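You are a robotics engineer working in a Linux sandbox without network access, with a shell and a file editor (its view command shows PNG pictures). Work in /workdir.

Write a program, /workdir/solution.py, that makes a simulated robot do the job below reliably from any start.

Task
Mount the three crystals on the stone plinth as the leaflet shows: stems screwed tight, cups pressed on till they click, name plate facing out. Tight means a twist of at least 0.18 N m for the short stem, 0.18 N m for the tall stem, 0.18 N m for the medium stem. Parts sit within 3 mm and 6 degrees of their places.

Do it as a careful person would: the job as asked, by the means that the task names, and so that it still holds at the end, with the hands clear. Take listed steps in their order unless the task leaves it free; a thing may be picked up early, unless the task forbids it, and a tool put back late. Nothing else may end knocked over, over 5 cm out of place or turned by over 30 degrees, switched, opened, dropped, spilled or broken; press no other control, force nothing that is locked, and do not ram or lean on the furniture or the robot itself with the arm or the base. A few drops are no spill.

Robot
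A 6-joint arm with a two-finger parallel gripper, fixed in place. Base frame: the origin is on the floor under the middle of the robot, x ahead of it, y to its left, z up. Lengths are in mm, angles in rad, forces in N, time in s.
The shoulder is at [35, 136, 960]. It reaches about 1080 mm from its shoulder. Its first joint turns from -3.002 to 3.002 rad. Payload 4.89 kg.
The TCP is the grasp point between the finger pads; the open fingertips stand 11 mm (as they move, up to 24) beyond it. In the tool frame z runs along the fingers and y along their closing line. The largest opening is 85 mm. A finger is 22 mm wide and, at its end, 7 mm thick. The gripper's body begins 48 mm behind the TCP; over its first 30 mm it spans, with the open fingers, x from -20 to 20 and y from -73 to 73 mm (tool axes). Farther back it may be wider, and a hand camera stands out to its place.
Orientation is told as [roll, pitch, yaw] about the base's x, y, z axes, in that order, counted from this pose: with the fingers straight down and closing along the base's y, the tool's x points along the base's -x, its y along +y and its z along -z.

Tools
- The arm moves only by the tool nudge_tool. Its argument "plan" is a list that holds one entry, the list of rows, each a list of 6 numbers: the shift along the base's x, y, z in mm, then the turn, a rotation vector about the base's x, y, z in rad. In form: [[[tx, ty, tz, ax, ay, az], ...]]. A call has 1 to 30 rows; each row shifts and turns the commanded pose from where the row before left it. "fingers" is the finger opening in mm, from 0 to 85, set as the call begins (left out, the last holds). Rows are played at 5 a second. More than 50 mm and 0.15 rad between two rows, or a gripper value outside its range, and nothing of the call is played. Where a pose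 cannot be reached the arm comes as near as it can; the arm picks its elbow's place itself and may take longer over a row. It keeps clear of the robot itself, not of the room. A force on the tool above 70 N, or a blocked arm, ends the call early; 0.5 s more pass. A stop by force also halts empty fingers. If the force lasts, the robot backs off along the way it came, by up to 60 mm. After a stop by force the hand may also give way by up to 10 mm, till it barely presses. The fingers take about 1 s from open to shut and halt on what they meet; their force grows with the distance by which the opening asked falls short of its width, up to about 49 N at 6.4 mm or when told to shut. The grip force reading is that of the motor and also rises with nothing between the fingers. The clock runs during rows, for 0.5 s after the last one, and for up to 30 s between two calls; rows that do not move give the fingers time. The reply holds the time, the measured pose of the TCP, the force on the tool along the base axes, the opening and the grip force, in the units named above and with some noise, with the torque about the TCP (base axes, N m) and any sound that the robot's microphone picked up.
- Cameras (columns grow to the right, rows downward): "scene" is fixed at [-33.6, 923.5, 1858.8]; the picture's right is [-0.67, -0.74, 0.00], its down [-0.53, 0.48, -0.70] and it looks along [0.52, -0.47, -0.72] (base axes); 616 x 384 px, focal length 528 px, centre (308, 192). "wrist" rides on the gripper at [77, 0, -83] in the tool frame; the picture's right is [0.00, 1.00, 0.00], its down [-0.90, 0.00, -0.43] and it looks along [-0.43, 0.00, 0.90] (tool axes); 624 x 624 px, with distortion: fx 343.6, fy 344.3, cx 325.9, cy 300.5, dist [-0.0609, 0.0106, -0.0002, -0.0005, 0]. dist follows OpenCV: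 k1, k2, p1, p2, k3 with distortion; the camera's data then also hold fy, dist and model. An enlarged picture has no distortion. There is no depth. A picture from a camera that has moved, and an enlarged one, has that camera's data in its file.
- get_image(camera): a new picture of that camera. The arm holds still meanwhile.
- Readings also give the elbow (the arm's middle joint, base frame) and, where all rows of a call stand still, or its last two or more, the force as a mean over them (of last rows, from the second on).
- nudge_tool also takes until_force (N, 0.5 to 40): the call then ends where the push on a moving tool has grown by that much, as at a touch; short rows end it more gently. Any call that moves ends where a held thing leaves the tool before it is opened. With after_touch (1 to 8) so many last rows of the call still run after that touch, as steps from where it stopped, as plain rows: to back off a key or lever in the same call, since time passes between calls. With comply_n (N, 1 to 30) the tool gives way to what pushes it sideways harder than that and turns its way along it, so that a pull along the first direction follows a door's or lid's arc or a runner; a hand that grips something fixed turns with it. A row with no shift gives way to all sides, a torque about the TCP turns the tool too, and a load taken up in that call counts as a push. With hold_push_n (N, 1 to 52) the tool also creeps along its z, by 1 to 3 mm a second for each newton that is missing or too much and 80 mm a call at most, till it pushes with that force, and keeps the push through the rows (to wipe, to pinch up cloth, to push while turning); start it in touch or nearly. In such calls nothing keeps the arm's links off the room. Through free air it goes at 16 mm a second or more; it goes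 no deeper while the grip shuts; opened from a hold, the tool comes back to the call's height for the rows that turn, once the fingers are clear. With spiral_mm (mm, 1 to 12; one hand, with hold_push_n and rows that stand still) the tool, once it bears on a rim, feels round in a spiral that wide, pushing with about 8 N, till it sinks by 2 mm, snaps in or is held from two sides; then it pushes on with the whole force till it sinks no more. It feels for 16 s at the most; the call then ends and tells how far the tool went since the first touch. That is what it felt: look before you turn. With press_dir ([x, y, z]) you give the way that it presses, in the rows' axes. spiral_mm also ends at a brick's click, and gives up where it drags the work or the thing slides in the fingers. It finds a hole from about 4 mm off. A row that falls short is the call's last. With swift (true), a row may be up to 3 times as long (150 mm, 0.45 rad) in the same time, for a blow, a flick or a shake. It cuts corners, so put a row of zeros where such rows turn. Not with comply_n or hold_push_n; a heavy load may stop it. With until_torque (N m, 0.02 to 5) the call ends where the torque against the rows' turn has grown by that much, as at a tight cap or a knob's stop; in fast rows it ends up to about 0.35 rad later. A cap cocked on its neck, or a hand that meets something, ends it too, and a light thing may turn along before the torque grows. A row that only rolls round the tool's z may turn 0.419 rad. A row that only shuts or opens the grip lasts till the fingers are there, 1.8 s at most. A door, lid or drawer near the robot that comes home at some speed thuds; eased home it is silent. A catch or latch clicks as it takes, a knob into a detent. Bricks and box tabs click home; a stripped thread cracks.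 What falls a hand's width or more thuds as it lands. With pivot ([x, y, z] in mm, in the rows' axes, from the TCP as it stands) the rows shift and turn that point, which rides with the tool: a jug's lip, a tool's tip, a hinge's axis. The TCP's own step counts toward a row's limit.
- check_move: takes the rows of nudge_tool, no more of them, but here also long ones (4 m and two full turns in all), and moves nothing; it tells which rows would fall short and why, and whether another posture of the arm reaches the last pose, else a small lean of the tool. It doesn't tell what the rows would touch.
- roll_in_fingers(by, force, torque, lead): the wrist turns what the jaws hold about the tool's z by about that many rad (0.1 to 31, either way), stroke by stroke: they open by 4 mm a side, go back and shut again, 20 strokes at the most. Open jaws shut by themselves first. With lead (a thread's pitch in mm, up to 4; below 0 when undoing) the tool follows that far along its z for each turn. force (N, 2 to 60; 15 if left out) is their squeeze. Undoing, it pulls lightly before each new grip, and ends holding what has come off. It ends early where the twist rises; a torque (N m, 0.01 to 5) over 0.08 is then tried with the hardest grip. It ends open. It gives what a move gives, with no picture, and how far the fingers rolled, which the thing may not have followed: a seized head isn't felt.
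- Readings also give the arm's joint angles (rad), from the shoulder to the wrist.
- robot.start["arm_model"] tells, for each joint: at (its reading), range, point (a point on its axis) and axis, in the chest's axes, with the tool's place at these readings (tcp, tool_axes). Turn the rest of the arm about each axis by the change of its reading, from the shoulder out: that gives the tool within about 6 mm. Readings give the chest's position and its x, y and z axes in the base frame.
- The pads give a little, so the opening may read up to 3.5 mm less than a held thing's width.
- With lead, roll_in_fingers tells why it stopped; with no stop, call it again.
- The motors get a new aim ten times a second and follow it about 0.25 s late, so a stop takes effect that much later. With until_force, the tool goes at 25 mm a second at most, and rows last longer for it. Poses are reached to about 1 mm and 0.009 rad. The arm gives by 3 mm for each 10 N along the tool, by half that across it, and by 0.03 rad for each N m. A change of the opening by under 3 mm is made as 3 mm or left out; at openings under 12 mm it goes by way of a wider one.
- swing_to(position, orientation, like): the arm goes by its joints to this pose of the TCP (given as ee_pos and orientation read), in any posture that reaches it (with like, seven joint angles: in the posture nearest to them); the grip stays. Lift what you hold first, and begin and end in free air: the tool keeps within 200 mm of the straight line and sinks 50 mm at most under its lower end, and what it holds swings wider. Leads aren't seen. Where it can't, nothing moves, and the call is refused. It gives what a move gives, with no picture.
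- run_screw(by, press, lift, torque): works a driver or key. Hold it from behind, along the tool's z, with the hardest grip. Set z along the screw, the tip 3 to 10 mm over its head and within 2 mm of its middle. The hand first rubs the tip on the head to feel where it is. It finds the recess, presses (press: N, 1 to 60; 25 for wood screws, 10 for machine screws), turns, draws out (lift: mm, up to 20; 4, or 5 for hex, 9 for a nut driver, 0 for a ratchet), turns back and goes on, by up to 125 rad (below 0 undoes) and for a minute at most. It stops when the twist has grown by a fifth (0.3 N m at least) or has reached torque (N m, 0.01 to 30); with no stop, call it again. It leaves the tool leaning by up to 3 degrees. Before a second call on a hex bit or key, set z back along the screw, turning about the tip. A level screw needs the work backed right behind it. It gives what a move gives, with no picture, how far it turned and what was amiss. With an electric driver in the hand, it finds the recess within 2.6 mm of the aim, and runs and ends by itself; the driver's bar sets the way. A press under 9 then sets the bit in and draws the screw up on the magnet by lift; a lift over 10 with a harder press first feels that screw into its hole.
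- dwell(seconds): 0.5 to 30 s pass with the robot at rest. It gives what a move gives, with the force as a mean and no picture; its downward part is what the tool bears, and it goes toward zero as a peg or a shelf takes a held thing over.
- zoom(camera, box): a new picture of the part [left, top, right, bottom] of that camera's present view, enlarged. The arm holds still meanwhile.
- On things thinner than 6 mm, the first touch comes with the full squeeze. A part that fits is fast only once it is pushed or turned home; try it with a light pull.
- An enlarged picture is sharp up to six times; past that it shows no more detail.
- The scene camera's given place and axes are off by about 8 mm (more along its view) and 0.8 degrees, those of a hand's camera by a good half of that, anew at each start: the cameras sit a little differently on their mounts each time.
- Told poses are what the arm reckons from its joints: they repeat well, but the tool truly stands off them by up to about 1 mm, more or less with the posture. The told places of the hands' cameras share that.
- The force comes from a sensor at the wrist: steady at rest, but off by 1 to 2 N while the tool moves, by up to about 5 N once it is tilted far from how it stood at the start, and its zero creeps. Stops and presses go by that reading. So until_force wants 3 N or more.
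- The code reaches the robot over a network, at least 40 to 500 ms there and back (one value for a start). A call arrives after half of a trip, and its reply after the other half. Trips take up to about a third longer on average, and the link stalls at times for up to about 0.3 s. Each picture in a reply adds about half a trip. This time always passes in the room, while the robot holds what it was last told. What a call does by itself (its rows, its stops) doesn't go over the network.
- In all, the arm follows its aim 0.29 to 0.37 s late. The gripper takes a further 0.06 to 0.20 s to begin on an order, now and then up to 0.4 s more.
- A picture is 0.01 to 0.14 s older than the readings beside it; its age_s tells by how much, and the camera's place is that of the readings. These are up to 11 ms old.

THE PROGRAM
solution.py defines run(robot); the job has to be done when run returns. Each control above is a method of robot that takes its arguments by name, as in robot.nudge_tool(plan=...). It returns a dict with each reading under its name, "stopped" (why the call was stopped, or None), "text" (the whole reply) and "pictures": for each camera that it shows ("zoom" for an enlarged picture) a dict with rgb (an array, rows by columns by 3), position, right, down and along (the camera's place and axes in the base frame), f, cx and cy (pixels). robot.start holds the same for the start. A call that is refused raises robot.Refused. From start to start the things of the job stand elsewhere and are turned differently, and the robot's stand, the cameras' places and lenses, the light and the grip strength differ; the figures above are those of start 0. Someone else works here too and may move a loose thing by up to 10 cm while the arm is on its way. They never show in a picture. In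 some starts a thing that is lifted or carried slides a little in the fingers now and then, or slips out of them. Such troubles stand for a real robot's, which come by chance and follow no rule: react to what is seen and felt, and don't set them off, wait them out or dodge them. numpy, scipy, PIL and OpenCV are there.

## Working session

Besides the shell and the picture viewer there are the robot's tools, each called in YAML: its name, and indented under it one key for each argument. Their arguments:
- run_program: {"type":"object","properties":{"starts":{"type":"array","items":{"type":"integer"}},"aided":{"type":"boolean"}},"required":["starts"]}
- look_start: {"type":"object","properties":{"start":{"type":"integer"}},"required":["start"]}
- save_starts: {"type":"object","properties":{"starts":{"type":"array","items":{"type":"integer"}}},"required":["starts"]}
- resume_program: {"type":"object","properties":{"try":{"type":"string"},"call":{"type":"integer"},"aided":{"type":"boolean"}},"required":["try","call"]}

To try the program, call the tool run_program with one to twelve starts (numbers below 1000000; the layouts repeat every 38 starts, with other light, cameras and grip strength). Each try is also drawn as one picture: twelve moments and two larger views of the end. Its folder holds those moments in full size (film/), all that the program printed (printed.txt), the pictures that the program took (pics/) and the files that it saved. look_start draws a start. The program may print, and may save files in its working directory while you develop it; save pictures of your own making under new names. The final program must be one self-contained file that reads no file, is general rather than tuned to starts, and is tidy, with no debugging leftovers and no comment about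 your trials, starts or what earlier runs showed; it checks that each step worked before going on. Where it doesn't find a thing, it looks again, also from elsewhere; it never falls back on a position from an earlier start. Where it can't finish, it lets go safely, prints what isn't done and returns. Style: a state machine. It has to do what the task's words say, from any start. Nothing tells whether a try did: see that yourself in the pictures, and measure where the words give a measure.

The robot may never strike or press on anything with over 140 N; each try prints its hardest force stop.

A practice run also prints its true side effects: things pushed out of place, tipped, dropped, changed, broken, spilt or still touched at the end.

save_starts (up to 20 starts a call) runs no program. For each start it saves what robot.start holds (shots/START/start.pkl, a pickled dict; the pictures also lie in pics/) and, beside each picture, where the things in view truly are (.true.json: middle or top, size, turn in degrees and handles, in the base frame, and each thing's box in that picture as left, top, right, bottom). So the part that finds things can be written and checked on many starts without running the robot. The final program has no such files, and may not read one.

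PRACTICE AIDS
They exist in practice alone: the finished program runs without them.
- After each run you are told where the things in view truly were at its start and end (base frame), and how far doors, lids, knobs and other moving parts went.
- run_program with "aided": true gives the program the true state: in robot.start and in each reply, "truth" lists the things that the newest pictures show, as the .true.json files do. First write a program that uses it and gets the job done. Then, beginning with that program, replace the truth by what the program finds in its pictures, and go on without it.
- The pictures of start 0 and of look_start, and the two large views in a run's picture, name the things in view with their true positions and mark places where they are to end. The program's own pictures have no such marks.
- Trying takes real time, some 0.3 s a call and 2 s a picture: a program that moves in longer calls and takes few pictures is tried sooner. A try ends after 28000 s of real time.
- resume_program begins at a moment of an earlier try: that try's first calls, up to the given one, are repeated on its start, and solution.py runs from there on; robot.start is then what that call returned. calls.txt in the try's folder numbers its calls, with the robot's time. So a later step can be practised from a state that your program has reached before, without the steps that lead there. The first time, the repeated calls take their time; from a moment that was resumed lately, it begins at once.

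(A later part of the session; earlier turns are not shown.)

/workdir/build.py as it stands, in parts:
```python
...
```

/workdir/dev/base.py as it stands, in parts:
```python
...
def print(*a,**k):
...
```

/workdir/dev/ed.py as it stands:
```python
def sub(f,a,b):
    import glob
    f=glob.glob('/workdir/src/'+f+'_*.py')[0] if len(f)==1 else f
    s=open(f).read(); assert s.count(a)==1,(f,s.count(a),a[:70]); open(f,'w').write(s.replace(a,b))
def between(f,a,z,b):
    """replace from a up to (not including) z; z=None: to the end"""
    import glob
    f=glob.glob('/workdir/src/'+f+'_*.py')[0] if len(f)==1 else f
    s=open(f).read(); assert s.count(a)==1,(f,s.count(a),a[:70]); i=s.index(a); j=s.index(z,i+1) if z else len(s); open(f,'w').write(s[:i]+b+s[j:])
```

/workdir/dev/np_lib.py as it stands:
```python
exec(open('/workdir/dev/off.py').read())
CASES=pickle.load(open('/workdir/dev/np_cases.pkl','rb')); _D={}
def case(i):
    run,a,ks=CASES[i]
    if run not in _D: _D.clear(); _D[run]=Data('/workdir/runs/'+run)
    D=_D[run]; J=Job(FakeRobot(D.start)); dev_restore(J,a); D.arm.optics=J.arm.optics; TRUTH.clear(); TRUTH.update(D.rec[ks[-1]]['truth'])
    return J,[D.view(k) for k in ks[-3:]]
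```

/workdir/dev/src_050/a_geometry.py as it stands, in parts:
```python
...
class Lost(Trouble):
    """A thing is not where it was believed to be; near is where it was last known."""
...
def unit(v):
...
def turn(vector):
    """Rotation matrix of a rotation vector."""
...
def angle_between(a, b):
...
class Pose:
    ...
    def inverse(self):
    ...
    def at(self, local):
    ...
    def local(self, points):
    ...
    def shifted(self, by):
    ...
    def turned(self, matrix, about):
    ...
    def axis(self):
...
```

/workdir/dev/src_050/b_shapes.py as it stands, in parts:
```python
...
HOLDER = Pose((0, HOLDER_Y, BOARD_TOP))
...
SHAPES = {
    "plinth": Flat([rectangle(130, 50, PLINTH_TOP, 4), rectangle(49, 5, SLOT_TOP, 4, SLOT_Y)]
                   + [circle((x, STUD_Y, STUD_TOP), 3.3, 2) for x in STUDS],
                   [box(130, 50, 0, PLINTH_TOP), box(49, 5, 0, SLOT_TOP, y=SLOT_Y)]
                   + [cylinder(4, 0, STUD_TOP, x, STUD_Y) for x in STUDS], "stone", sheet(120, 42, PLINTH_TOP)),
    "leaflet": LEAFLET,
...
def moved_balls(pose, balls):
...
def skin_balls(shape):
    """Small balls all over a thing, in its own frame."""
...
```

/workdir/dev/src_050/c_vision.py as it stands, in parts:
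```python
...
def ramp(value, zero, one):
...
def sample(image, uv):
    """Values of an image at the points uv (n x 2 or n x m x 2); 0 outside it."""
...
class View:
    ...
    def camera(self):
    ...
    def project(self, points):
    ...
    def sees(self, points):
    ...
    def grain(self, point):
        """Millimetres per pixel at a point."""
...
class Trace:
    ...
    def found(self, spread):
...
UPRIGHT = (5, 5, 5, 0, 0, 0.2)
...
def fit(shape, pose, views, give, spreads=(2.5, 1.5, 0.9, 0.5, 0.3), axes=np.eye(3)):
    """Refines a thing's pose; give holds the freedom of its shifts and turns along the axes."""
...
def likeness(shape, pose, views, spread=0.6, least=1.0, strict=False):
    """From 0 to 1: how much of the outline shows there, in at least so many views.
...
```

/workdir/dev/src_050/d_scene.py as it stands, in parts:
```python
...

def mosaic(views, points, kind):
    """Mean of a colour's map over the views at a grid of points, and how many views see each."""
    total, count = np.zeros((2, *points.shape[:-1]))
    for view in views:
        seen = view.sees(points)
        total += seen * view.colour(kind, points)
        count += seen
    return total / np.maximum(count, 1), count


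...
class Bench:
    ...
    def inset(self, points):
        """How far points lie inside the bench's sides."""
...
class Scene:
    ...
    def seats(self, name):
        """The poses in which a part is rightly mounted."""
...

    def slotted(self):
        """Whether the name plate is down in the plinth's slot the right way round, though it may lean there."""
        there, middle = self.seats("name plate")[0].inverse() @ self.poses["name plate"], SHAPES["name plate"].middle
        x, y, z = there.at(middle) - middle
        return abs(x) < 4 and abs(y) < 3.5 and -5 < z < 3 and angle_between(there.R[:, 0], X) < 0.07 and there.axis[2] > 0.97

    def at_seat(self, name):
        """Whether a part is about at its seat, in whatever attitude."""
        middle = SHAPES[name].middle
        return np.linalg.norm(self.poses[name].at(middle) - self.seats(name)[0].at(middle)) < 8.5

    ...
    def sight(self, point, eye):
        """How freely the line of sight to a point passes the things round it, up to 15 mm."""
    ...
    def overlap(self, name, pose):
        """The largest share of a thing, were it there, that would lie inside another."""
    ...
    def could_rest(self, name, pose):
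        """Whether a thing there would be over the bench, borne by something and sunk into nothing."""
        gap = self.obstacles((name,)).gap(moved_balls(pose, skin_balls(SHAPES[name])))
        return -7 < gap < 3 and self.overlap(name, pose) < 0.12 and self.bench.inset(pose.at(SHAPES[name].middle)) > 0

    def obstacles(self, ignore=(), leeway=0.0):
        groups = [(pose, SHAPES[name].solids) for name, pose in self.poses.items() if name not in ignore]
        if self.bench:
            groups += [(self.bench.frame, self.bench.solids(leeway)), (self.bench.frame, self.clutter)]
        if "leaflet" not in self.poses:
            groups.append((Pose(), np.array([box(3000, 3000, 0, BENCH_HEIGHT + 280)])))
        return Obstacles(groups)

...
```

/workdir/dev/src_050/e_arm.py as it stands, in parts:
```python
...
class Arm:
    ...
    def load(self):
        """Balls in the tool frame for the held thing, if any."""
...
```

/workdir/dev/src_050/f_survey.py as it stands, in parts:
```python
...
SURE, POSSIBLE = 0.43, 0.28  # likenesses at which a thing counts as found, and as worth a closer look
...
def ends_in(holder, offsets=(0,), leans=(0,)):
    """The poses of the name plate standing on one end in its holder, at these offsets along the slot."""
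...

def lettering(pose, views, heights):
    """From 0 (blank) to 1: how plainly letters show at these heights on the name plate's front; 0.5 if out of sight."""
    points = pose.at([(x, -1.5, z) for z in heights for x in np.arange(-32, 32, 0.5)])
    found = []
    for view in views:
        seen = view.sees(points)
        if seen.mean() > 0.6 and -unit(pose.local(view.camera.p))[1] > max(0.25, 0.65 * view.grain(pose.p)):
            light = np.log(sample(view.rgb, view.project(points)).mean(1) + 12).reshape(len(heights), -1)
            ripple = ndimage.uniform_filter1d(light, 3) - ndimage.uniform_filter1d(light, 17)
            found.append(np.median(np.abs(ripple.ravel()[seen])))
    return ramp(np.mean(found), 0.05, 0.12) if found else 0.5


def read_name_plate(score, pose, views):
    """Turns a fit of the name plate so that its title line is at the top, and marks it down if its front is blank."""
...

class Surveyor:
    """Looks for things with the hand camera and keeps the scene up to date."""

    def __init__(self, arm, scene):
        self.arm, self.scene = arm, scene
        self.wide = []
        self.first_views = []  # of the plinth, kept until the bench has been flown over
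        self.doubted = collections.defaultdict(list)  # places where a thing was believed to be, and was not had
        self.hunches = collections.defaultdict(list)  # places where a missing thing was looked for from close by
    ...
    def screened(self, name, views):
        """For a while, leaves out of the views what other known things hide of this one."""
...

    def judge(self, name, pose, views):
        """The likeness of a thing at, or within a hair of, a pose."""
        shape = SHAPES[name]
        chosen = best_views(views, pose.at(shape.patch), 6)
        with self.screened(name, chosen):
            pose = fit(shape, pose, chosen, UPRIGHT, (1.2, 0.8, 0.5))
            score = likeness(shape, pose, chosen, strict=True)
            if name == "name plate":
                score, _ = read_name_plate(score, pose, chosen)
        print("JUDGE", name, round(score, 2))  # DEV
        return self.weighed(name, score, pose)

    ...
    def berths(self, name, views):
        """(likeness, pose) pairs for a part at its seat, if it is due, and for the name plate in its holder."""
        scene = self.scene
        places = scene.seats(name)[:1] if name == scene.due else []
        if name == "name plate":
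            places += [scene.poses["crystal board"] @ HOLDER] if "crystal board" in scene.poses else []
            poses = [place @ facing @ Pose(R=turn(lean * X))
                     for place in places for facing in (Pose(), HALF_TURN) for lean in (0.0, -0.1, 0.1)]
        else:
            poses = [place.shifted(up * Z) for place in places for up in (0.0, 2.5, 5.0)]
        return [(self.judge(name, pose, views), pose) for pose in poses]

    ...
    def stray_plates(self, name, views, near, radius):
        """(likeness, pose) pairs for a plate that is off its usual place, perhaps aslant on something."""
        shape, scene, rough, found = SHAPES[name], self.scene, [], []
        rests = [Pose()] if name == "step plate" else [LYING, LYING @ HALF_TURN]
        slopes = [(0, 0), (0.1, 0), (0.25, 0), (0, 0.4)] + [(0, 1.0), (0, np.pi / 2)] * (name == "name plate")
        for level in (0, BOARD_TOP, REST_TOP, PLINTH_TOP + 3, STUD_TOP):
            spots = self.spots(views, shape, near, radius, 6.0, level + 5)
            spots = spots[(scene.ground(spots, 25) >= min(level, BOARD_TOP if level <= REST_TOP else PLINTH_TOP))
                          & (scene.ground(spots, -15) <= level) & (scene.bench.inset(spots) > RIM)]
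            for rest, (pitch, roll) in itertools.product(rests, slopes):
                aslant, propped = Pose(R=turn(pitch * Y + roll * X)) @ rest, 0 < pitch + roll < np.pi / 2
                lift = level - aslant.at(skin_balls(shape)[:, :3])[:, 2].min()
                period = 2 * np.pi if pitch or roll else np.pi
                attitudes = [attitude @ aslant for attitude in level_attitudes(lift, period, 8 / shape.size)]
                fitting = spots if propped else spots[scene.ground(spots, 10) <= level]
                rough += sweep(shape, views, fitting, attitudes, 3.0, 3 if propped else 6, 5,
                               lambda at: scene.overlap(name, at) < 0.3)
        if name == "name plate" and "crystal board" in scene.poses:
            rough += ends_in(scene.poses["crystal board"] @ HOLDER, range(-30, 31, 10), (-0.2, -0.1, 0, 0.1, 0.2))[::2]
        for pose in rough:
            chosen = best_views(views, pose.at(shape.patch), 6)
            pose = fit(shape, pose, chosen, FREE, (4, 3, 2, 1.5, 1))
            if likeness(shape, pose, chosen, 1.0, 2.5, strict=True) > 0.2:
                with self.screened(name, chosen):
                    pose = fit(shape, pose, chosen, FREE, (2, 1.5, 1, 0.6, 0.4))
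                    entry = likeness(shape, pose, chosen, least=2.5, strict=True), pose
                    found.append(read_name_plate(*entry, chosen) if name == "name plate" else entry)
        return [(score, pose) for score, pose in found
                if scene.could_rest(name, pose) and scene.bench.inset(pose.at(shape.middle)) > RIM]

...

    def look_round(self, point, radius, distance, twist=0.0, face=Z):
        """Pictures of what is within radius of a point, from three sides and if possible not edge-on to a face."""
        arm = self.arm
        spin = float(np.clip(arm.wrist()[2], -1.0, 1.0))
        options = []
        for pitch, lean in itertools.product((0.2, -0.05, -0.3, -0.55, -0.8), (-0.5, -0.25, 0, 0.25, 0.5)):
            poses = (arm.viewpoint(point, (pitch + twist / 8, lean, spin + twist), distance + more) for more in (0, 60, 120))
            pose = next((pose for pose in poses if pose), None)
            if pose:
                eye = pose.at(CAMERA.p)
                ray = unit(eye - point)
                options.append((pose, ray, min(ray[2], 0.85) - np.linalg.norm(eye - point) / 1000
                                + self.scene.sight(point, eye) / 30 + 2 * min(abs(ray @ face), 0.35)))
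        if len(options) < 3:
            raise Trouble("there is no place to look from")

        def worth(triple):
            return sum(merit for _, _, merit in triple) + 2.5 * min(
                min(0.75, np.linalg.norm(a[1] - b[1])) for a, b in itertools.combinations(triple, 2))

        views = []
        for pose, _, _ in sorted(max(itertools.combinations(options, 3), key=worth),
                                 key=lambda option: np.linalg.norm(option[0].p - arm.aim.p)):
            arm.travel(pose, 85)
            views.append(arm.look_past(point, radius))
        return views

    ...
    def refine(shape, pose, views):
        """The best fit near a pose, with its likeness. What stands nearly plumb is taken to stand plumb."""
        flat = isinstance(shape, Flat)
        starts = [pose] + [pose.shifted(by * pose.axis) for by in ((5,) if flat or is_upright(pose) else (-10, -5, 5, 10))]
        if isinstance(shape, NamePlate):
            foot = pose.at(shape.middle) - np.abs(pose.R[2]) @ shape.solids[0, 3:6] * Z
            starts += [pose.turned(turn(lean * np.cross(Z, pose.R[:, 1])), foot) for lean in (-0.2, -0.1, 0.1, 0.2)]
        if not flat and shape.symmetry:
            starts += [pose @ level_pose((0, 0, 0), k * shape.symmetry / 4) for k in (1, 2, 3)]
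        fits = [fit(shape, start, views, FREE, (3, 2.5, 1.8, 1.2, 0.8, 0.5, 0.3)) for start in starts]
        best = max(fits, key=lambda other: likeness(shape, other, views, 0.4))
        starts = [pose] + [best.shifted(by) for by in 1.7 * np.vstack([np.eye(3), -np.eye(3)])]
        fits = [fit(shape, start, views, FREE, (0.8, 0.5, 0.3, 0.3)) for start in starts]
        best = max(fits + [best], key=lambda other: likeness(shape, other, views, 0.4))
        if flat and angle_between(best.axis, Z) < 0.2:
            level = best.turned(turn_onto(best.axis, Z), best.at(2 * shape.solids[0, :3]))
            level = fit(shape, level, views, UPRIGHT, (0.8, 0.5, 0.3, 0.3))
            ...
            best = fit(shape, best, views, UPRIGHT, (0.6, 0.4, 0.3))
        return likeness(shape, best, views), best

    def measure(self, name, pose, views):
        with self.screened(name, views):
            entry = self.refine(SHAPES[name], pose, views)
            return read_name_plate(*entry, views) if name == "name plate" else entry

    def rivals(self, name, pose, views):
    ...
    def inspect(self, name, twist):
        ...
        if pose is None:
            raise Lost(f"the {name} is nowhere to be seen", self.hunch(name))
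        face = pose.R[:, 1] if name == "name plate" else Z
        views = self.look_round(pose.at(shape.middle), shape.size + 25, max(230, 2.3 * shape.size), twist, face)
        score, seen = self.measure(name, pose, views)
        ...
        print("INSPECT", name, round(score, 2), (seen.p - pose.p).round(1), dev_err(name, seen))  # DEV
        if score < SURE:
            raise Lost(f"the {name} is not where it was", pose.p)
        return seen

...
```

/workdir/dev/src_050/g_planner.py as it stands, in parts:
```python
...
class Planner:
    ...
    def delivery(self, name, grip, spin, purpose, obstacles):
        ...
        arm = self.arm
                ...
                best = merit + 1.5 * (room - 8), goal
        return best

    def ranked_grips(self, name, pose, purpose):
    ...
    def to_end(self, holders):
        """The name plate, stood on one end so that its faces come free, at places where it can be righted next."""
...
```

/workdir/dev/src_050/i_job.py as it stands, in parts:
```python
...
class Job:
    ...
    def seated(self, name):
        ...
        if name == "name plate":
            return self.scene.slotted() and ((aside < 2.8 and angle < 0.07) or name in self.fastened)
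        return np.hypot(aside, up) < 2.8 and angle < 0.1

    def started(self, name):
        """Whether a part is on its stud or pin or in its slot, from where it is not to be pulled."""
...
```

```bash
cd /workdir && cat > /tmp/e1.py <<'EOF'
exec(open('/workdir/dev/ed.py').read())
between('f','def lettering(','class Surveyor:','''def lettering(pose, views, otherwise):
    """From 0 (blank) to 1: how plainly the title line shows on the name plate's front; otherwise if it is out of sight."""
    ripples = collections.defaultdict(list)
    for view, foot in itertools.product(views, (21, 24)):
        points = pose.at([(x, -1.5, foot + z) for z in (0, 1.5, 3) for x in np.arange(-32, 32, 0.5)])
        seen = view.sees(points)
        if seen.mean() > 0.6 and -unit(pose.local(view.camera.p))[1] > max(0.25, 0.65 * view.grain(pose.p)):
            light = np.log(sample(view.rgb, view.project(points)).mean(1) + 12).reshape(3, -1)
            ripple = ndimage.uniform_filter1d(light, 3) - ndimage.uniform_filter1d(light, 17)
            ripples[foot].append(np.median(np.abs(ripple.ravel()[seen])))
    return max((ramp(np.mean(found), 0.05, 0.12) for found in ripples.values()), default=otherwise)


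''')
sub('f','''    def judge(self, name, pose, views):
''','''    def rated(self, name, pose, views, **manner):
        """The (likeness, pose) pair for a fit. The name plate is turned to where its title shows; as its back looks
        like many other things, it is marked down if no title shows, unless it stands in a slot and faces away."""
        shape = SHAPES[name]
        if name != "name plate":
            return likeness(shape, pose, views, **manner), pose
        readings = [(lettering(pose, views, 1.0 if self.scene.in_a_slot(pose) else 0.2), pose)]
        for flip in (pose.turned(turn(np.pi * axis), pose.at(shape.middle)) for axis in pose.R.T):
            readings += [(title, flip) for title in [lettering(flip, views, 0.0)] if title > 0.2]
        score, trust, best = max(((likeness(shape, flip, views, **manner), 0.4 + 1.2 * title, flip) for title, flip in readings),
                                 key=lambda entry: entry[0] * entry[1] * (1.15 if entry[2] is pose else 1.0))
        return score * min(trust, 1.0), best

    def judge(self, name, pose, views):
''')
sub('f','''            pose = fit(shape, pose, chosen, UPRIGHT, (1.2, 0.8, 0.5))
            score = likeness(shape, pose, chosen, strict=True)
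            if name == "name plate":
                score, _ = read_name_plate(score, pose, chosen)
''','''            score, pose = self.rated(name, fit(shape, pose, chosen, UPRIGHT, (1.2, 0.8, 0.5)), chosen, strict=True)
''')
sub('f','''                    entry = likeness(shape, pose, chosen, least=2.5, strict=True), pose
                    found.append(read_name_plate(*entry, chosen) if name == "name plate" else entry)
''','''                    found.append(self.rated(name, pose, chosen, least=2.5, strict=True))
''')
sub('f','''        places = scene.seats(name)[:1] if name == scene.due else []
        if name == "name plate":
            places += [scene.poses["crystal board"] @ HOLDER] if "crystal board" in scene.poses else []
            poses = [place @ facing @ Pose(R=turn(lean * X))
                     for place in places for facing in (Pose(), HALF_TURN) for lean in (0.0, -0.1, 0.1)]
''','''        places = scene.seats(name)[:1] if name == scene.due else []
        if name == "name plate":
            poses = [place @ Pose(R=turn(lean * X)) for place in places + scene.holders() for lean in (0.0, -0.1, 0.1)]
''')
sub('f','''        if name == "name plate" and "crystal board" in scene.poses:
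            rough += ends_in(scene.poses["crystal board"] @ HOLDER, range(-30, 31, 10), (-0.2, -0.1, 0, 0.1, 0.2))[::2]
''','''        for holder in scene.holders() * (name == "name plate"):
            rough += ends_in(holder, range(-30, 31, 10), (-0.2, -0.1, 0, 0.1, 0.2))[::2]
''')
sub('f','''    def look_round(self, point, radius, distance, twist=0.0, face=Z):
        """Pictures of what is within radius of a point, from three sides and if possible not edge-on to a face."""
''','''    def look_round(self, point, radius, distance, twist=0.0, face=(0, 0, 0)):
        """Pictures of what is within radius of a point, from three sides; of a face, if possible, from before and behind."""
''')
sub('f','''            return sum(merit for _, _, merit in triple) + 2.5 * min(
''','''            sides = np.clip([ray @ face for _, ray, _ in triple], -0.3, 0.45)
            return sum(merit for _, _, merit in triple) + 1.5 * np.ptp(sides) + 2.5 * min(
''')
sub('f','''        """The best fit near a pose, with its likeness. What stands''','''        """The best fit near a pose. What stands''')
sub('f','''        return likeness(shape, best, views), best
''','''        return best
''')
sub('f','''            entry = self.refine(SHAPES[name], pose, views)
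            return read_name_plate(*entry, views) if name == "name plate" else entry
''','''            return self.rated(name, self.refine(SHAPES[name], pose, views), views)
''')
sub('f','''        face = pose.R[:, 1] if name == "name plate" else Z
''','''        face = -pose.R[:, 1] * [1, 1, 0] * (name == "name plate")
''')
sub('f','''        if score < SURE:
            raise Lost(f"the {name} is not where it was", pose.p)
''','''        if score < SURE or (name == "name plate" and score < 0.6 and not self.scene.could_rest(name, seen)):
            raise Lost(f"the {name} is not where it was", pose.p)
''')
between('d','    def slotted(self):','    def at_seat(','''    def holders(self):
        """The name plate's pose in its holder, if that has been found."""
        return [self.poses[name] @ HOLDER for name in self.poses.keys() & {"crystal board"}]

    def in_a_slot(self, pose):
        return any(is_slotted(pose, slot) for slot in self.seats("name plate") + self.holders())

''')
sub('d','''def mosaic(views''','''def is_slotted(pose, slot):
    """Whether the name plate there is down in a slot the right way round, though it may lean in it."""
    there, middle = slot.inverse() @ pose, SHAPES["name plate"].middle
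    x, y, z = there.at(middle) - middle
    return abs(x) < 4 and abs(y) < 3.5 and -5 < z < 3 and angle_between(there.R[:, 0], X) < 0.07 and there.axis[2] > 0.97


def mosaic(views''')
sub('d','''        gap = self.obstacles((name,)).gap(moved_balls(pose, skin_balls(SHAPES[name])))
''','''        if name == "name plate" and self.in_a_slot(pose):
            return True
        gap = self.obstacles((name,)).gap(moved_balls(pose, skin_balls(SHAPES[name])))
''')
sub('i','''            return self.scene.slotted() and (''','''            return self.started(name) and (''')
sub('i','''            return self.scene.slotted()
''','''            return is_slotted(self.scene.poses[name], self.scene.seats(name)[0])
''')
EOF
python /tmp/e1.py; grep -n "refine(\|HOLDER" src/*.py; sed -n 285,325p src/g_planner.py
```

```text
src/b_shapes.py:230:HOLDER_Y = 75.0
src/b_shapes.py:231:HOLDER = Pose((0, HOLDER_Y, BOARD_TOP))
src/b_shapes.py:256:    "crystal board": Flat([rectangle(70, 100, BOARD_TOP, 5), rectangle(45, 1.5, 40, 5, HOLDER_Y)]
src/b_shapes.py:258:                          [box(70, 100, 0, BOARD_TOP), box(50, 5.5, 0, 18, y=HOLDER_Y)]
src/d_scene.py:170:        return [self.poses[name] @ HOLDER for name in self.poses.keys() & {"crystal board"}]
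src/f_survey.py:274:                          * (0.2 + likeness(SHAPES["name plate"], pose @ HOLDER, views, 1.0, strict=True)), pose)
src/f_survey.py:422:    def refine(shape, pose, views):
src/f_survey.py:447:            return self.rated(name, self.refine(SHAPES[name], pose, views), views)
src/g_planner.py:313:                yield self.to_end(self.scene.poses["crystal board"] @ HOLDER.shifted(x * X) for x in (-22, 22))

        return Purpose(lambda grip: from_above(places, grip), cost, False)

    def to_spread(self):
        """The name plate, flat on a free part of the bench and with one end toward the robot."""
        places = [(merit - 4 * abs(swing), level_pose(point, yaw_of(point) + swing) @ end @ LYING @ face)
                  for merit, point in self.free_spots("name plate", None) for swing in (0, -0.5, 0.5)
                  for end in (Pose(), HALF_TURN) for face in (Pose(), HALF_TURN)]
        return Purpose(lambda grip: from_above(places, grip), lambda grip: 0.0 if grip.width > 20 else np.inf, False)

    def to_tip(self):
        """The step plate held by its faces, with one long edge on a free part of the bench, so that it sinks flat."""
        places = [(merit, level_pose(point + 22 * np.sin(0.65) * Z, k * np.pi / 6) @ Pose(R=turn(side * 0.65 * X)))
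                  for merit, point in self.free_spots("step plate", None) for k in range(12) for side in (-1, 1)]
        spine = np.outer(np.linspace(-90, 90, 10), X)
        places = [(merit, place) for merit, place in places if self.scene.bench.inset(place.at(spine)).min() > 40
                  and self.scene.free_round(place.at(spine), "step plate").min() > 42]
        return Purpose(lambda grip: from_above(places, grip), lambda grip: 0.0 if grip.width < 20 else np.inf, False)

    def purposes(self, name, mount, shun):
        """What may be done with a thing, the most useful first."""
        if mount:
            yield self.to_mount(name)
        yield self.to_tip() if name == "step plate" else self.to_stand(name, shun)
        if name in WAISTS:
            yield self.to_lay(name, shun)
        elif name == "name plate":
            if "crystal board" in self.scene.poses:
                yield self.to_end(self.scene.poses["crystal board"] @ HOLDER.shifted(x * X) for x in (-22, 22))
            yield self.to_end(level_pose(point, yaw_of(point) + np.pi / 2) for _, point in self.free_spots(name, shun))
            yield self.to_spread()

    def plan(self, name, due=True, ignore=(), shun=None):
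        """The next move for a thing that is due to be mounted, or else only to be put handier; or None."""
        pose = self.scene.poses[name]
        mount = due and (is_upright(pose) if name in WAISTS else pose.axis[2] > 0.5)
        return next(filter(None, (self.best(name, purpose, ignore) for purpose in self.purposes(name, mount, shun))), None)

    def in_place(self, name):
        """A move that only takes hold of a part where it stands, to fasten or straighten it; or None."""
        here = [(0, self.scene.poses[name])]
```

```bash
cd /workdir && cat > /tmp/e1.py <<'EOF'
exec(open('/workdir/dev/ed.py').read())
sub('f','''        if score < SURE or (name == "name plate" and score < 0.6 and not self.scene.could_rest(name, seen)):
''','''        if score < SURE:
''')
sub('f','''        readings = [(lettering(pose, views, 1.0 if self.scene.in_a_slot(pose) else 0.2), pose)]
        for flip in (pose.turned(turn(np.pi * axis), pose.at(shape.middle)) for axis in pose.R.T):
            readings += [(title, flip) for title in [lettering(flip, views, 0.0)] if title > 0.2]
        score, trust, best = max(((likeness(shape, flip, views, **manner), 0.4 + 1.2 * title, flip) for title, flip in readings),
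                                 key=lambda entry: entry[0] * entry[1] * (1.15 if entry[2] is pose else 1.0))
        return score * min(trust, 1.0), best
''','''        unseen = 1.0 if self.scene.in_a_slot(pose) else 0.2 * self.scene.could_rest(name, pose)
        flips = [pose.turned(turn(np.pi * axis), pose.at(shape.middle)) for axis in pose.R.T]
        titles = [lettering(pose, views, unseen)] + [lettering(flip, views, 0.0) for flip in flips]
        readings = [(likeness(shape, flip, views, **manner), 0.4 + 1.2 * title, flip)
                    for title, flip in zip(titles, [pose] + flips) if flip is pose or title > 0.2]
        score, trust, best = max(readings, key=lambda entry: entry[0] * entry[1] * (1.15 if entry[2] is pose else 1.0))
        return score * min(trust, 1.0), best
''')
between('d','''        """Whether a thing there would be over the bench, borne''','''    def obstacles(''','''        """Whether a thing there would be over the bench, borne by something and sunk into nothing but a slot."""
        gap = self.obstacles((name,)).gap(moved_balls(pose, skin_balls(SHAPES[name])))
        sunk = self.overlap(name, pose) > (0.17 if name == "name plate" else 0.12)
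        return -7 < gap < 3 and not sunk and self.bench.inset(pose.at(SHAPES[name].middle)) > 0

''')
sub('g','''            if "crystal board" in self.scene.poses:
                yield self.to_end(self.scene.poses["crystal board"] @ HOLDER.shifted(x * X) for x in (-22, 22))
''','''            for holder in self.scene.holders():
                yield self.to_end(holder @ Pose(x * X) for x in (-22, 22))
''')
EOF
python /tmp/e1.py; grep -n "def to_end" -A 8 src/g_planner.py; grep -n "class Pose" -A 32 src/a_geometry.py
cat > /tmp/np3.py <<'EOF'
exec(open('/workdir/dev/np_lib.py').read())
N='name plate'; sh=SHAPES[N]
R=sorted(pickle.load(open('/tmp/np1_0.pkl','rb'))+pickle.load(open('/tmp/np1_1.pkl','rb')),key=lambda r:r['i'])
for r in R:
    J,views=case(r['i']); sv=J.surveyor; p=Pose(*r['p'])
    with sv.screened(N,views): s,q=sv.rated(N,p,views)
    if (s>SURE)!=(r['d']<4) or q is not p: print(r['i'],r['run'],'d',round(r['d']),round(r['s'],2),'->',round(s,2),'flip' if q is not p else '', J.scene.in_a_slot(q))
EOF
OMP_NUM_THREADS=1 timeout 500 python /tmp/np3.py
```

```text
271:    def to_end(self, holders):
272-        """The name plate, stood on one end so that its faces come free, at places where it can be righted next."""
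273-        name, righted = "name plate", self.to_stand("name plate")
274-
275-        def promising(place):
276-            with self.scene.supposing({name: place}):
277-                return self.best(name, righted)
278-
279-        places = filter(promising, (place for holder in holders for place in ends_in(holder)))
70:class Pose:
71-    """A place p and axes R (as columns). pose @ other chains two poses."""
72-
73-    def __init__(self, p=(0, 0, 0), R=np.eye(3)):
74-        self.p = np.array(p, float)
75-        self.R = np.array(R, float)
76-
77-    def __matmul__(self, other):
78-        return Pose(self.at(other.p), self.R @ other.R)
79-
80-    def inverse(self):
81-        return Pose(-self.p @ self.R, self.R.T)
82-
83-    def at(self, local):
84-        return np.asarray(local) @ self.R.T + self.p
85-
86-    def local(self, points):
87-        return (np.asarray(points) - self.p) @ self.R
88-
89-    def shifted(self, by):
90-        return Pose(self.p + by, self.R)
91-
92-    def turned(self, matrix, about):
93-        return Pose(about + matrix @ (self.p - about), matrix @ self.R)
94-
95-    @property
96-    def axis(self):
97-        return self.R[:, 2]
98-
99-
100-def level_pose(p, yaw):
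101-    return Pose(p, turn(yaw * Z))
102-
48 047_start81 d 7 0.79 -> 0.79  False
57 047_start85 d 4 0.71 -> 0.71  True
126 049_start97 d 1 0.91 -> 0.91 flip True
130 050_start55 d 2 0.79 -> 0.79 flip True
131 050_start55 d 3 0.52 -> 0.21  True
136 050_start55 d 3 0.7 -> 0.28  False
143 050_start68 d 1 0.85 -> 0.85 flip True
144 050_start68 d 1 0.54 -> 0.21  True
148 050_start68 d 2 0.78 -> 0.31  False
159 050_start85 d 309 0.73 -> 0.47  False
166 050_start91 d 1 0.81 -> 0.81 flip True
171 050_start91 d 17 0.73 -> 0.47  False
```

```bash
cd /workdir && python build.py dev dev/h_plate.py && du -sh runs && df -h /workdir | tail -1
```

```text
5.2G	runs
/dev/vda        252G  6.8G   75G   9% /
```

run_program:
  starts: [91,97,55,58,68,85]
  aided: true

```text
start 91: the program ran to its end; ended at 516 s after 289 calls; force stops 0; side effects: none; picture: runs/051_start91/film.png
truly, at the start (base frame, mm): stone plinth middle [722.0, 297.0, 764.0], turned -92.0 degrees; step plate middle [580.0, 290.0, 761.0], turned -67.0 degrees; name plate middle [794.0, -4.0, 765.0], turned -96.0 degrees; rose quartz ball middle [710.0, 115.0, 764.0], turned 13.0 degrees; amethyst point middle [580.0, 13.0, 778.0], turned 163.0 degrees; selenite tower middle [558.0, 93.0, 774.0], turned 49.0 degrees; short stem middle [816.0, 354.0, 753.0], turned -126.0 degrees; claw cup middle [836.0, 644.0, 757.0], turned 172.0 degrees; tall stem middle [857.0, 508.0, 753.0], turned 106.0 degrees; deep cup middle [693.0, 584.0, 766.0], turned -69.0 degrees; medium stem middle [545.0, 515.0, 753.0], turned -69.0 degrees; wide cup middle [622.0, 654.0, 750.0], turned 132.0 degrees; crystal board middle [719.0, 4.0, 749.0], turned -96.0 degrees
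truly, at the end (base frame, mm): stone plinth middle [722.0, 297.0, 764.0], turned -92.0 degrees; step plate middle [736.0, 296.0, 776.0], turned -91.0 degrees; name plate middle [686.0, 298.0, 789.0], turned -92.0 degrees; rose quartz ball middle [710.0, 115.0, 764.0], turned 13.0 degrees; amethyst point middle [580.0, 13.0, 778.0], turned 163.0 degrees; selenite tower middle [558.0, 93.0, 774.0], turned 49.0 degrees; short stem middle [816.0, 354.0, 753.0], turned -126.0 degrees; claw cup middle [836.0, 644.0, 757.0], turned 172.0 degrees; tall stem middle [857.0, 508.0, 753.0], turned 106.0 degrees; deep cup middle [693.0, 584.0, 766.0], turned -69.0 degrees; medium stem middle [545.0, 515.0, 753.0], turned -69.0 degrees; wide cup middle [622.0, 654.0, 750.0], turned 132.0 degrees; crystal board middle [719.0, 4.0, 749.0], turned -96.0 degrees

start 97: the program ran to its end; ended at 419 s after 219 calls; force stops 0; side effects: none; picture: runs/051_start97/film.png
truly, at the start (base frame, mm): stone plinth middle [712.0, -363.0, 764.0], turned -130.0 degrees; step plate middle [627.0, -230.0, 761.0], turned -143.0 degrees; name plate middle [617.0, -596.0, 765.0], turned -109.0 degrees; rose quartz ball middle [424.0, -448.0, 764.0], turned -29.0 degrees; amethyst point middle [796.0, -460.0, 778.0], turned -140.0 degrees; selenite tower middle [752.0, -544.0, 774.0], turned 120.0 degrees; short stem middle [913.0, -285.0, 753.0], turned 19.0 degrees; claw cup middle [1043.0, -290.0, 757.0], turned 164.0 degrees; tall stem middle [880.0, -386.0, 753.0], turned 51.0 degrees; deep cup middle [1065.0, -78.0, 756.0], turned 174.0 degrees; medium stem middle [930.0, -157.0, 760.0], turned -23.0 degrees; wide cup middle [843.0, -49.0, 760.0], turned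 106.0 degrees
truly, at the end (base frame, mm): stone plinth middle [712.0, -363.0, 764.0], turned -130.0 degrees; step plate middle [722.0, -371.0, 776.0], turned -130.0 degrees; name plate middle [684.0, -339.0, 789.0], turned -130.0 degrees; rose quartz ball middle [424.0, -448.0, 764.0], turned -29.0 degrees; amethyst point middle [796.0, -460.0, 778.0], turned -140.0 degrees; selenite tower middle [752.0, -544.0, 774.0], turned 120.0 degrees; short stem middle [913.0, -285.0, 753.0], turned 19.0 degrees; claw cup middle [1043.0, -290.0, 757.0], turned 164.0 degrees; tall stem middle [880.0, -386.0, 753.0], turned 51.0 degrees; deep cup middle [1065.0, -78.0, 756.0], turned 174.0 degrees; medium stem middle [930.0, -157.0, 760.0], turned -23.0 degrees; wide cup middle [843.0, -49.0, 760.0], turned 106.0 degrees

start 55: the program ran to its end; ended at 976 s after 488 calls; force stops 0; side effects: none; picture: runs/051_start55/film.png
truly, at the start (base frame, mm): stone plinth middle [760.0, 62.0, 764.0], turned -100.0 degrees; step plate middle [640.0, 80.0, 761.0], turned -90.0 degrees; name plate middle [777.0, -250.0, 765.0], turned -122.0 degrees; rose quartz ball middle [597.0, -119.0, 764.0], turned 170.0 degrees; amethyst point middle [675.0, -242.0, 788.0], turned -167.0 degrees; selenite tower middle [862.0, -192.0, 774.0], turned -55.0 degrees; short stem middle [864.0, 285.0, 753.0], turned 7.0 degrees; claw cup middle [958.0, 378.0, 757.0], turned -116.0 degrees; tall stem middle [881.0, 214.0, 753.0], turned 76.0 degrees; deep cup middle [869.0, 65.0, 756.0], turned 180.0 degrees; medium stem middle [556.0, 115.0, 753.0], turned -131.0 degrees; wide cup middle [583.0, 330.0, 750.0], turned 178.0 degrees; plate rest middle [640.0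, 80.0, 749.0], turned -90.0 degrees; peg board middle [740.0, 335.0, 749.0], turned -90.0 degrees
truly, at the end (base frame, mm): stone plinth middle [760.0, 62.0, 764.0], turned -100.0 degrees; step plate middle [773.0, 59.0, 776.0], turned -100.0 degrees; name plate middle [724.0, 69.0, 789.0], turned -100.0 degrees; rose quartz ball middle [597.0, -119.0, 764.0], turned 170.0 degrees; amethyst point middle [674.0, -241.0, 788.0], turned -167.0 degrees; selenite tower middle [862.0, -192.0, 774.0], turned -55.0 degrees; short stem middle [864.0, 285.0, 753.0], turned 7.0 degrees; claw cup middle [958.0, 378.0, 757.0], turned -116.0 degrees; tall stem middle [881.0, 214.0, 753.0], turned 76.0 degrees; deep cup middle [869.0, 65.0, 756.0], turned 180.0 degrees; medium stem middle [556.0, 115.0, 754.0], turned -131.0 degrees; wide cup middle [583.0, 330.0, 750.0], turned 178.0 degrees; plate rest middle [640.0, 80.0, 749.0], turned -90.0 degrees; peg board middle [740.0, 335.0, 749.0], turned -90.0 degrees

start 58: the program ran to its end; ended at 364 s after 199 calls; force stops 0; side effects: none; picture: runs/051_start58/film.png
truly, at the start (base frame, mm): stone plinth middle [760.0, 197.0, 764.0], turned -70.0 degrees; step plate middle [573.0, 271.0, 761.0], turned -98.0 degrees; name plate middle [765.0, -25.0, 765.0], turned -90.0 degrees; rose quartz ball middle [579.0, -161.0, 764.0], turned -93.0 degrees; amethyst point middle [511.0, 38.0, 778.0], turned 180.0 degrees; selenite tower middle [865.0, -130.0, 774.0], turned -20.0 degrees; short stem middle [549.0, 525.0, 753.0], turned 168.0 degrees; claw cup middle [581.0, 645.0, 757.0], turned -136.0 degrees; tall stem middle [781.0, 606.0, 753.0], turned -39.0 degrees; deep cup middle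 [715.0, 433.0, 766.0], turned -74.0 degrees; medium stem middle [702.0, 370.0, 753.0], turned -113.0 degrees; wide cup middle [803.0, 474.0, 753.0], turned 39.0 degrees; plate rest middle [573.0, 271.0, 749.0], turned -98.0 degrees; peg board middle [690.0, 485.0, 749.0], turned -90.0 degrees
truly, at the end (base frame, mm): stone plinth middle [760.0, 197.0, 764.0], turned -70.0 degrees; step plate middle [773.0, 202.0, 776.0], turned -70.0 degrees; name plate middle [727.0, 185.0, 789.0], turned -70.0 degrees; rose quartz ball middle [579.0, -161.0, 764.0], turned -93.0 degrees; amethyst point middle [511.0, 38.0, 778.0], turned 180.0 degrees; selenite tower middle [865.0, -130.0, 774.0], turned -20.0 degrees; short stem middle [549.0, 525.0, 753.0], turned 168.0 degrees; claw cup middle [581.0, 645.0, 757.0], turned -136.0 degrees; tall stem middle [781.0, 606.0, 753.0], turned -39.0 degrees; deep cup middle [715.0, 433.0, 766.0], turned -74.0 degrees; medium stem middle [702.0, 370.0, 754.0], turned -113.0 degrees; wide cup middle [803.0, 474.0, 753.0], turned 39.0 degrees; plate rest middle [573.0, 271.0, 749.0], turned -98.0 degrees; peg board middle [690.0, 485.0, 749.0], turned -90.0 degrees

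start 68: the program ran to its end; ended at 371 s after 217 calls; force stops 0; side effects: none; picture: runs/051_start68/film.png
truly, at the start (base frame, mm): stone plinth middle [875.0, 31.0, 764.0], turned -76.0 degrees; step plate middle [689.0, -5.0, 761.0], turned -98.0 degrees; name plate middle [939.0, -238.0, 765.0], turned -92.0 degrees; rose quartz ball middle [649.0, -310.0, 764.0], turned 77.0 degrees; amethyst point middle [598.0, 32.0, 778.0], turned 92.0 degrees; selenite tower middle [701.0, -239.0, 758.0], turned -99.0 degrees; short stem middle [635.0, 152.0, 753.0], turned 88.0 degrees; claw cup middle [799.0, 423.0, 757.0], turned 52.0 degrees; tall stem middle [731.0, 187.0, 758.0], turned -61.0 degrees; deep cup middle [627.0, 259.0, 756.0], turned -59.0 degrees; medium stem middle [647.0, 336.0, 753.0], turned -102.0 degrees; wide cup middle [825.0, 279.0, 760.0], turned -123.0 degrees; blue lead middle [705.0, 540.0, 743.0]
truly, at the end (base frame, mm): stone plinth middle [875.0, 31.0, 764.0], turned -76.0 degrees; step plate middle [889.0, 34.0, 776.0], turned -76.0 degrees; name plate middle [841.0, 22.0, 789.0], turned -76.0 degrees; rose quartz ball middle [649.0, -310.0, 764.0], turned 77.0 degrees; amethyst point middle [598.0, 32.0, 778.0], turned 92.0 degrees; selenite tower middle [701.0, -239.0, 758.0], turned -99.0 degrees; short stem middle [635.0, 152.0, 753.0], turned 88.0 degrees; claw cup middle [799.0, 423.0, 757.0], turned 52.0 degrees; tall stem middle [731.0, 187.0, 758.0], turned -61.0 degrees; deep cup middle [627.0, 259.0, 756.0], turned -59.0 degrees; medium stem middle [647.0, 336.0, 753.0], turned -102.0 degrees; wide cup middle [825.0, 279.0, 760.0], turned -123.0 degrees; blue lead middle [705.0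, 540.0, 743.0]

start 85: the program ran to its end; ended at 339 s after 196 calls; force stops 0; side effects: none; picture: runs/051_start85/film.png
truly, at the start (base frame, mm): stone plinth middle [828.0, 320.0, 764.0], turned 90.0 degrees; step plate middle [614.0, 229.0, 761.0], turned -68.0 degrees; name plate middle [765.0, 25.0, 765.0], turned -90.0 degrees; rose quartz ball middle [841.0, 93.0, 764.0], turned 14.0 degrees; amethyst point middle [606.0, -82.0, 778.0], turned -155.0 degrees; selenite tower middle [697.0, -118.0, 774.0], turned -55.0 degrees; short stem middle [733.0, 642.0, 762.0], turned 58.0 degrees; claw cup middle [576.0, 403.0, 757.0], turned 45.0 degrees; tall stem middle [685.0, 385.0, 753.0], turned -22.0 degrees; deep cup middle [586.0, 639.0, 756.0], turned -81.0 degrees; medium stem middle [733.0, 313.0, 753.0], turned -138.0 degrees; wide cup middle [539.0, 528.0, 750.0], turned -13.0 degrees; plate rest middle [614.0, 229.0, 749.0], turned -68.0 degrees
truly, at the end (base frame, mm): stone plinth middle [828.0, 320.0, 764.0], turned 90.0 degrees; step plate middle [814.0, 320.0, 776.0], turned -90.0 degrees; name plate middle [865.0, 320.0, 789.0], turned 90.0 degrees; rose quartz ball middle [841.0, 93.0, 764.0], turned 14.0 degrees; amethyst point middle [606.0, -82.0, 778.0], turned -155.0 degrees; selenite tower middle [697.0, -118.0, 774.0], turned -55.0 degrees; short stem middle [733.0, 642.0, 762.0], turned 58.0 degrees; claw cup middle [576.0, 403.0, 757.0], turned 45.0 degrees; tall stem middle [685.0, 385.0, 753.0], turned -22.0 degrees; deep cup middle [586.0, 639.0, 756.0], turned -81.0 degrees; medium stem middle [733.0, 313.0, 753.0], turned -138.0 degrees; wide cup middle [539.0, 528.0, 750.0], turned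 -13.0 degrees; plate rest middle [614.0, 229.0, 749.0], turned -68.0 degrees
```

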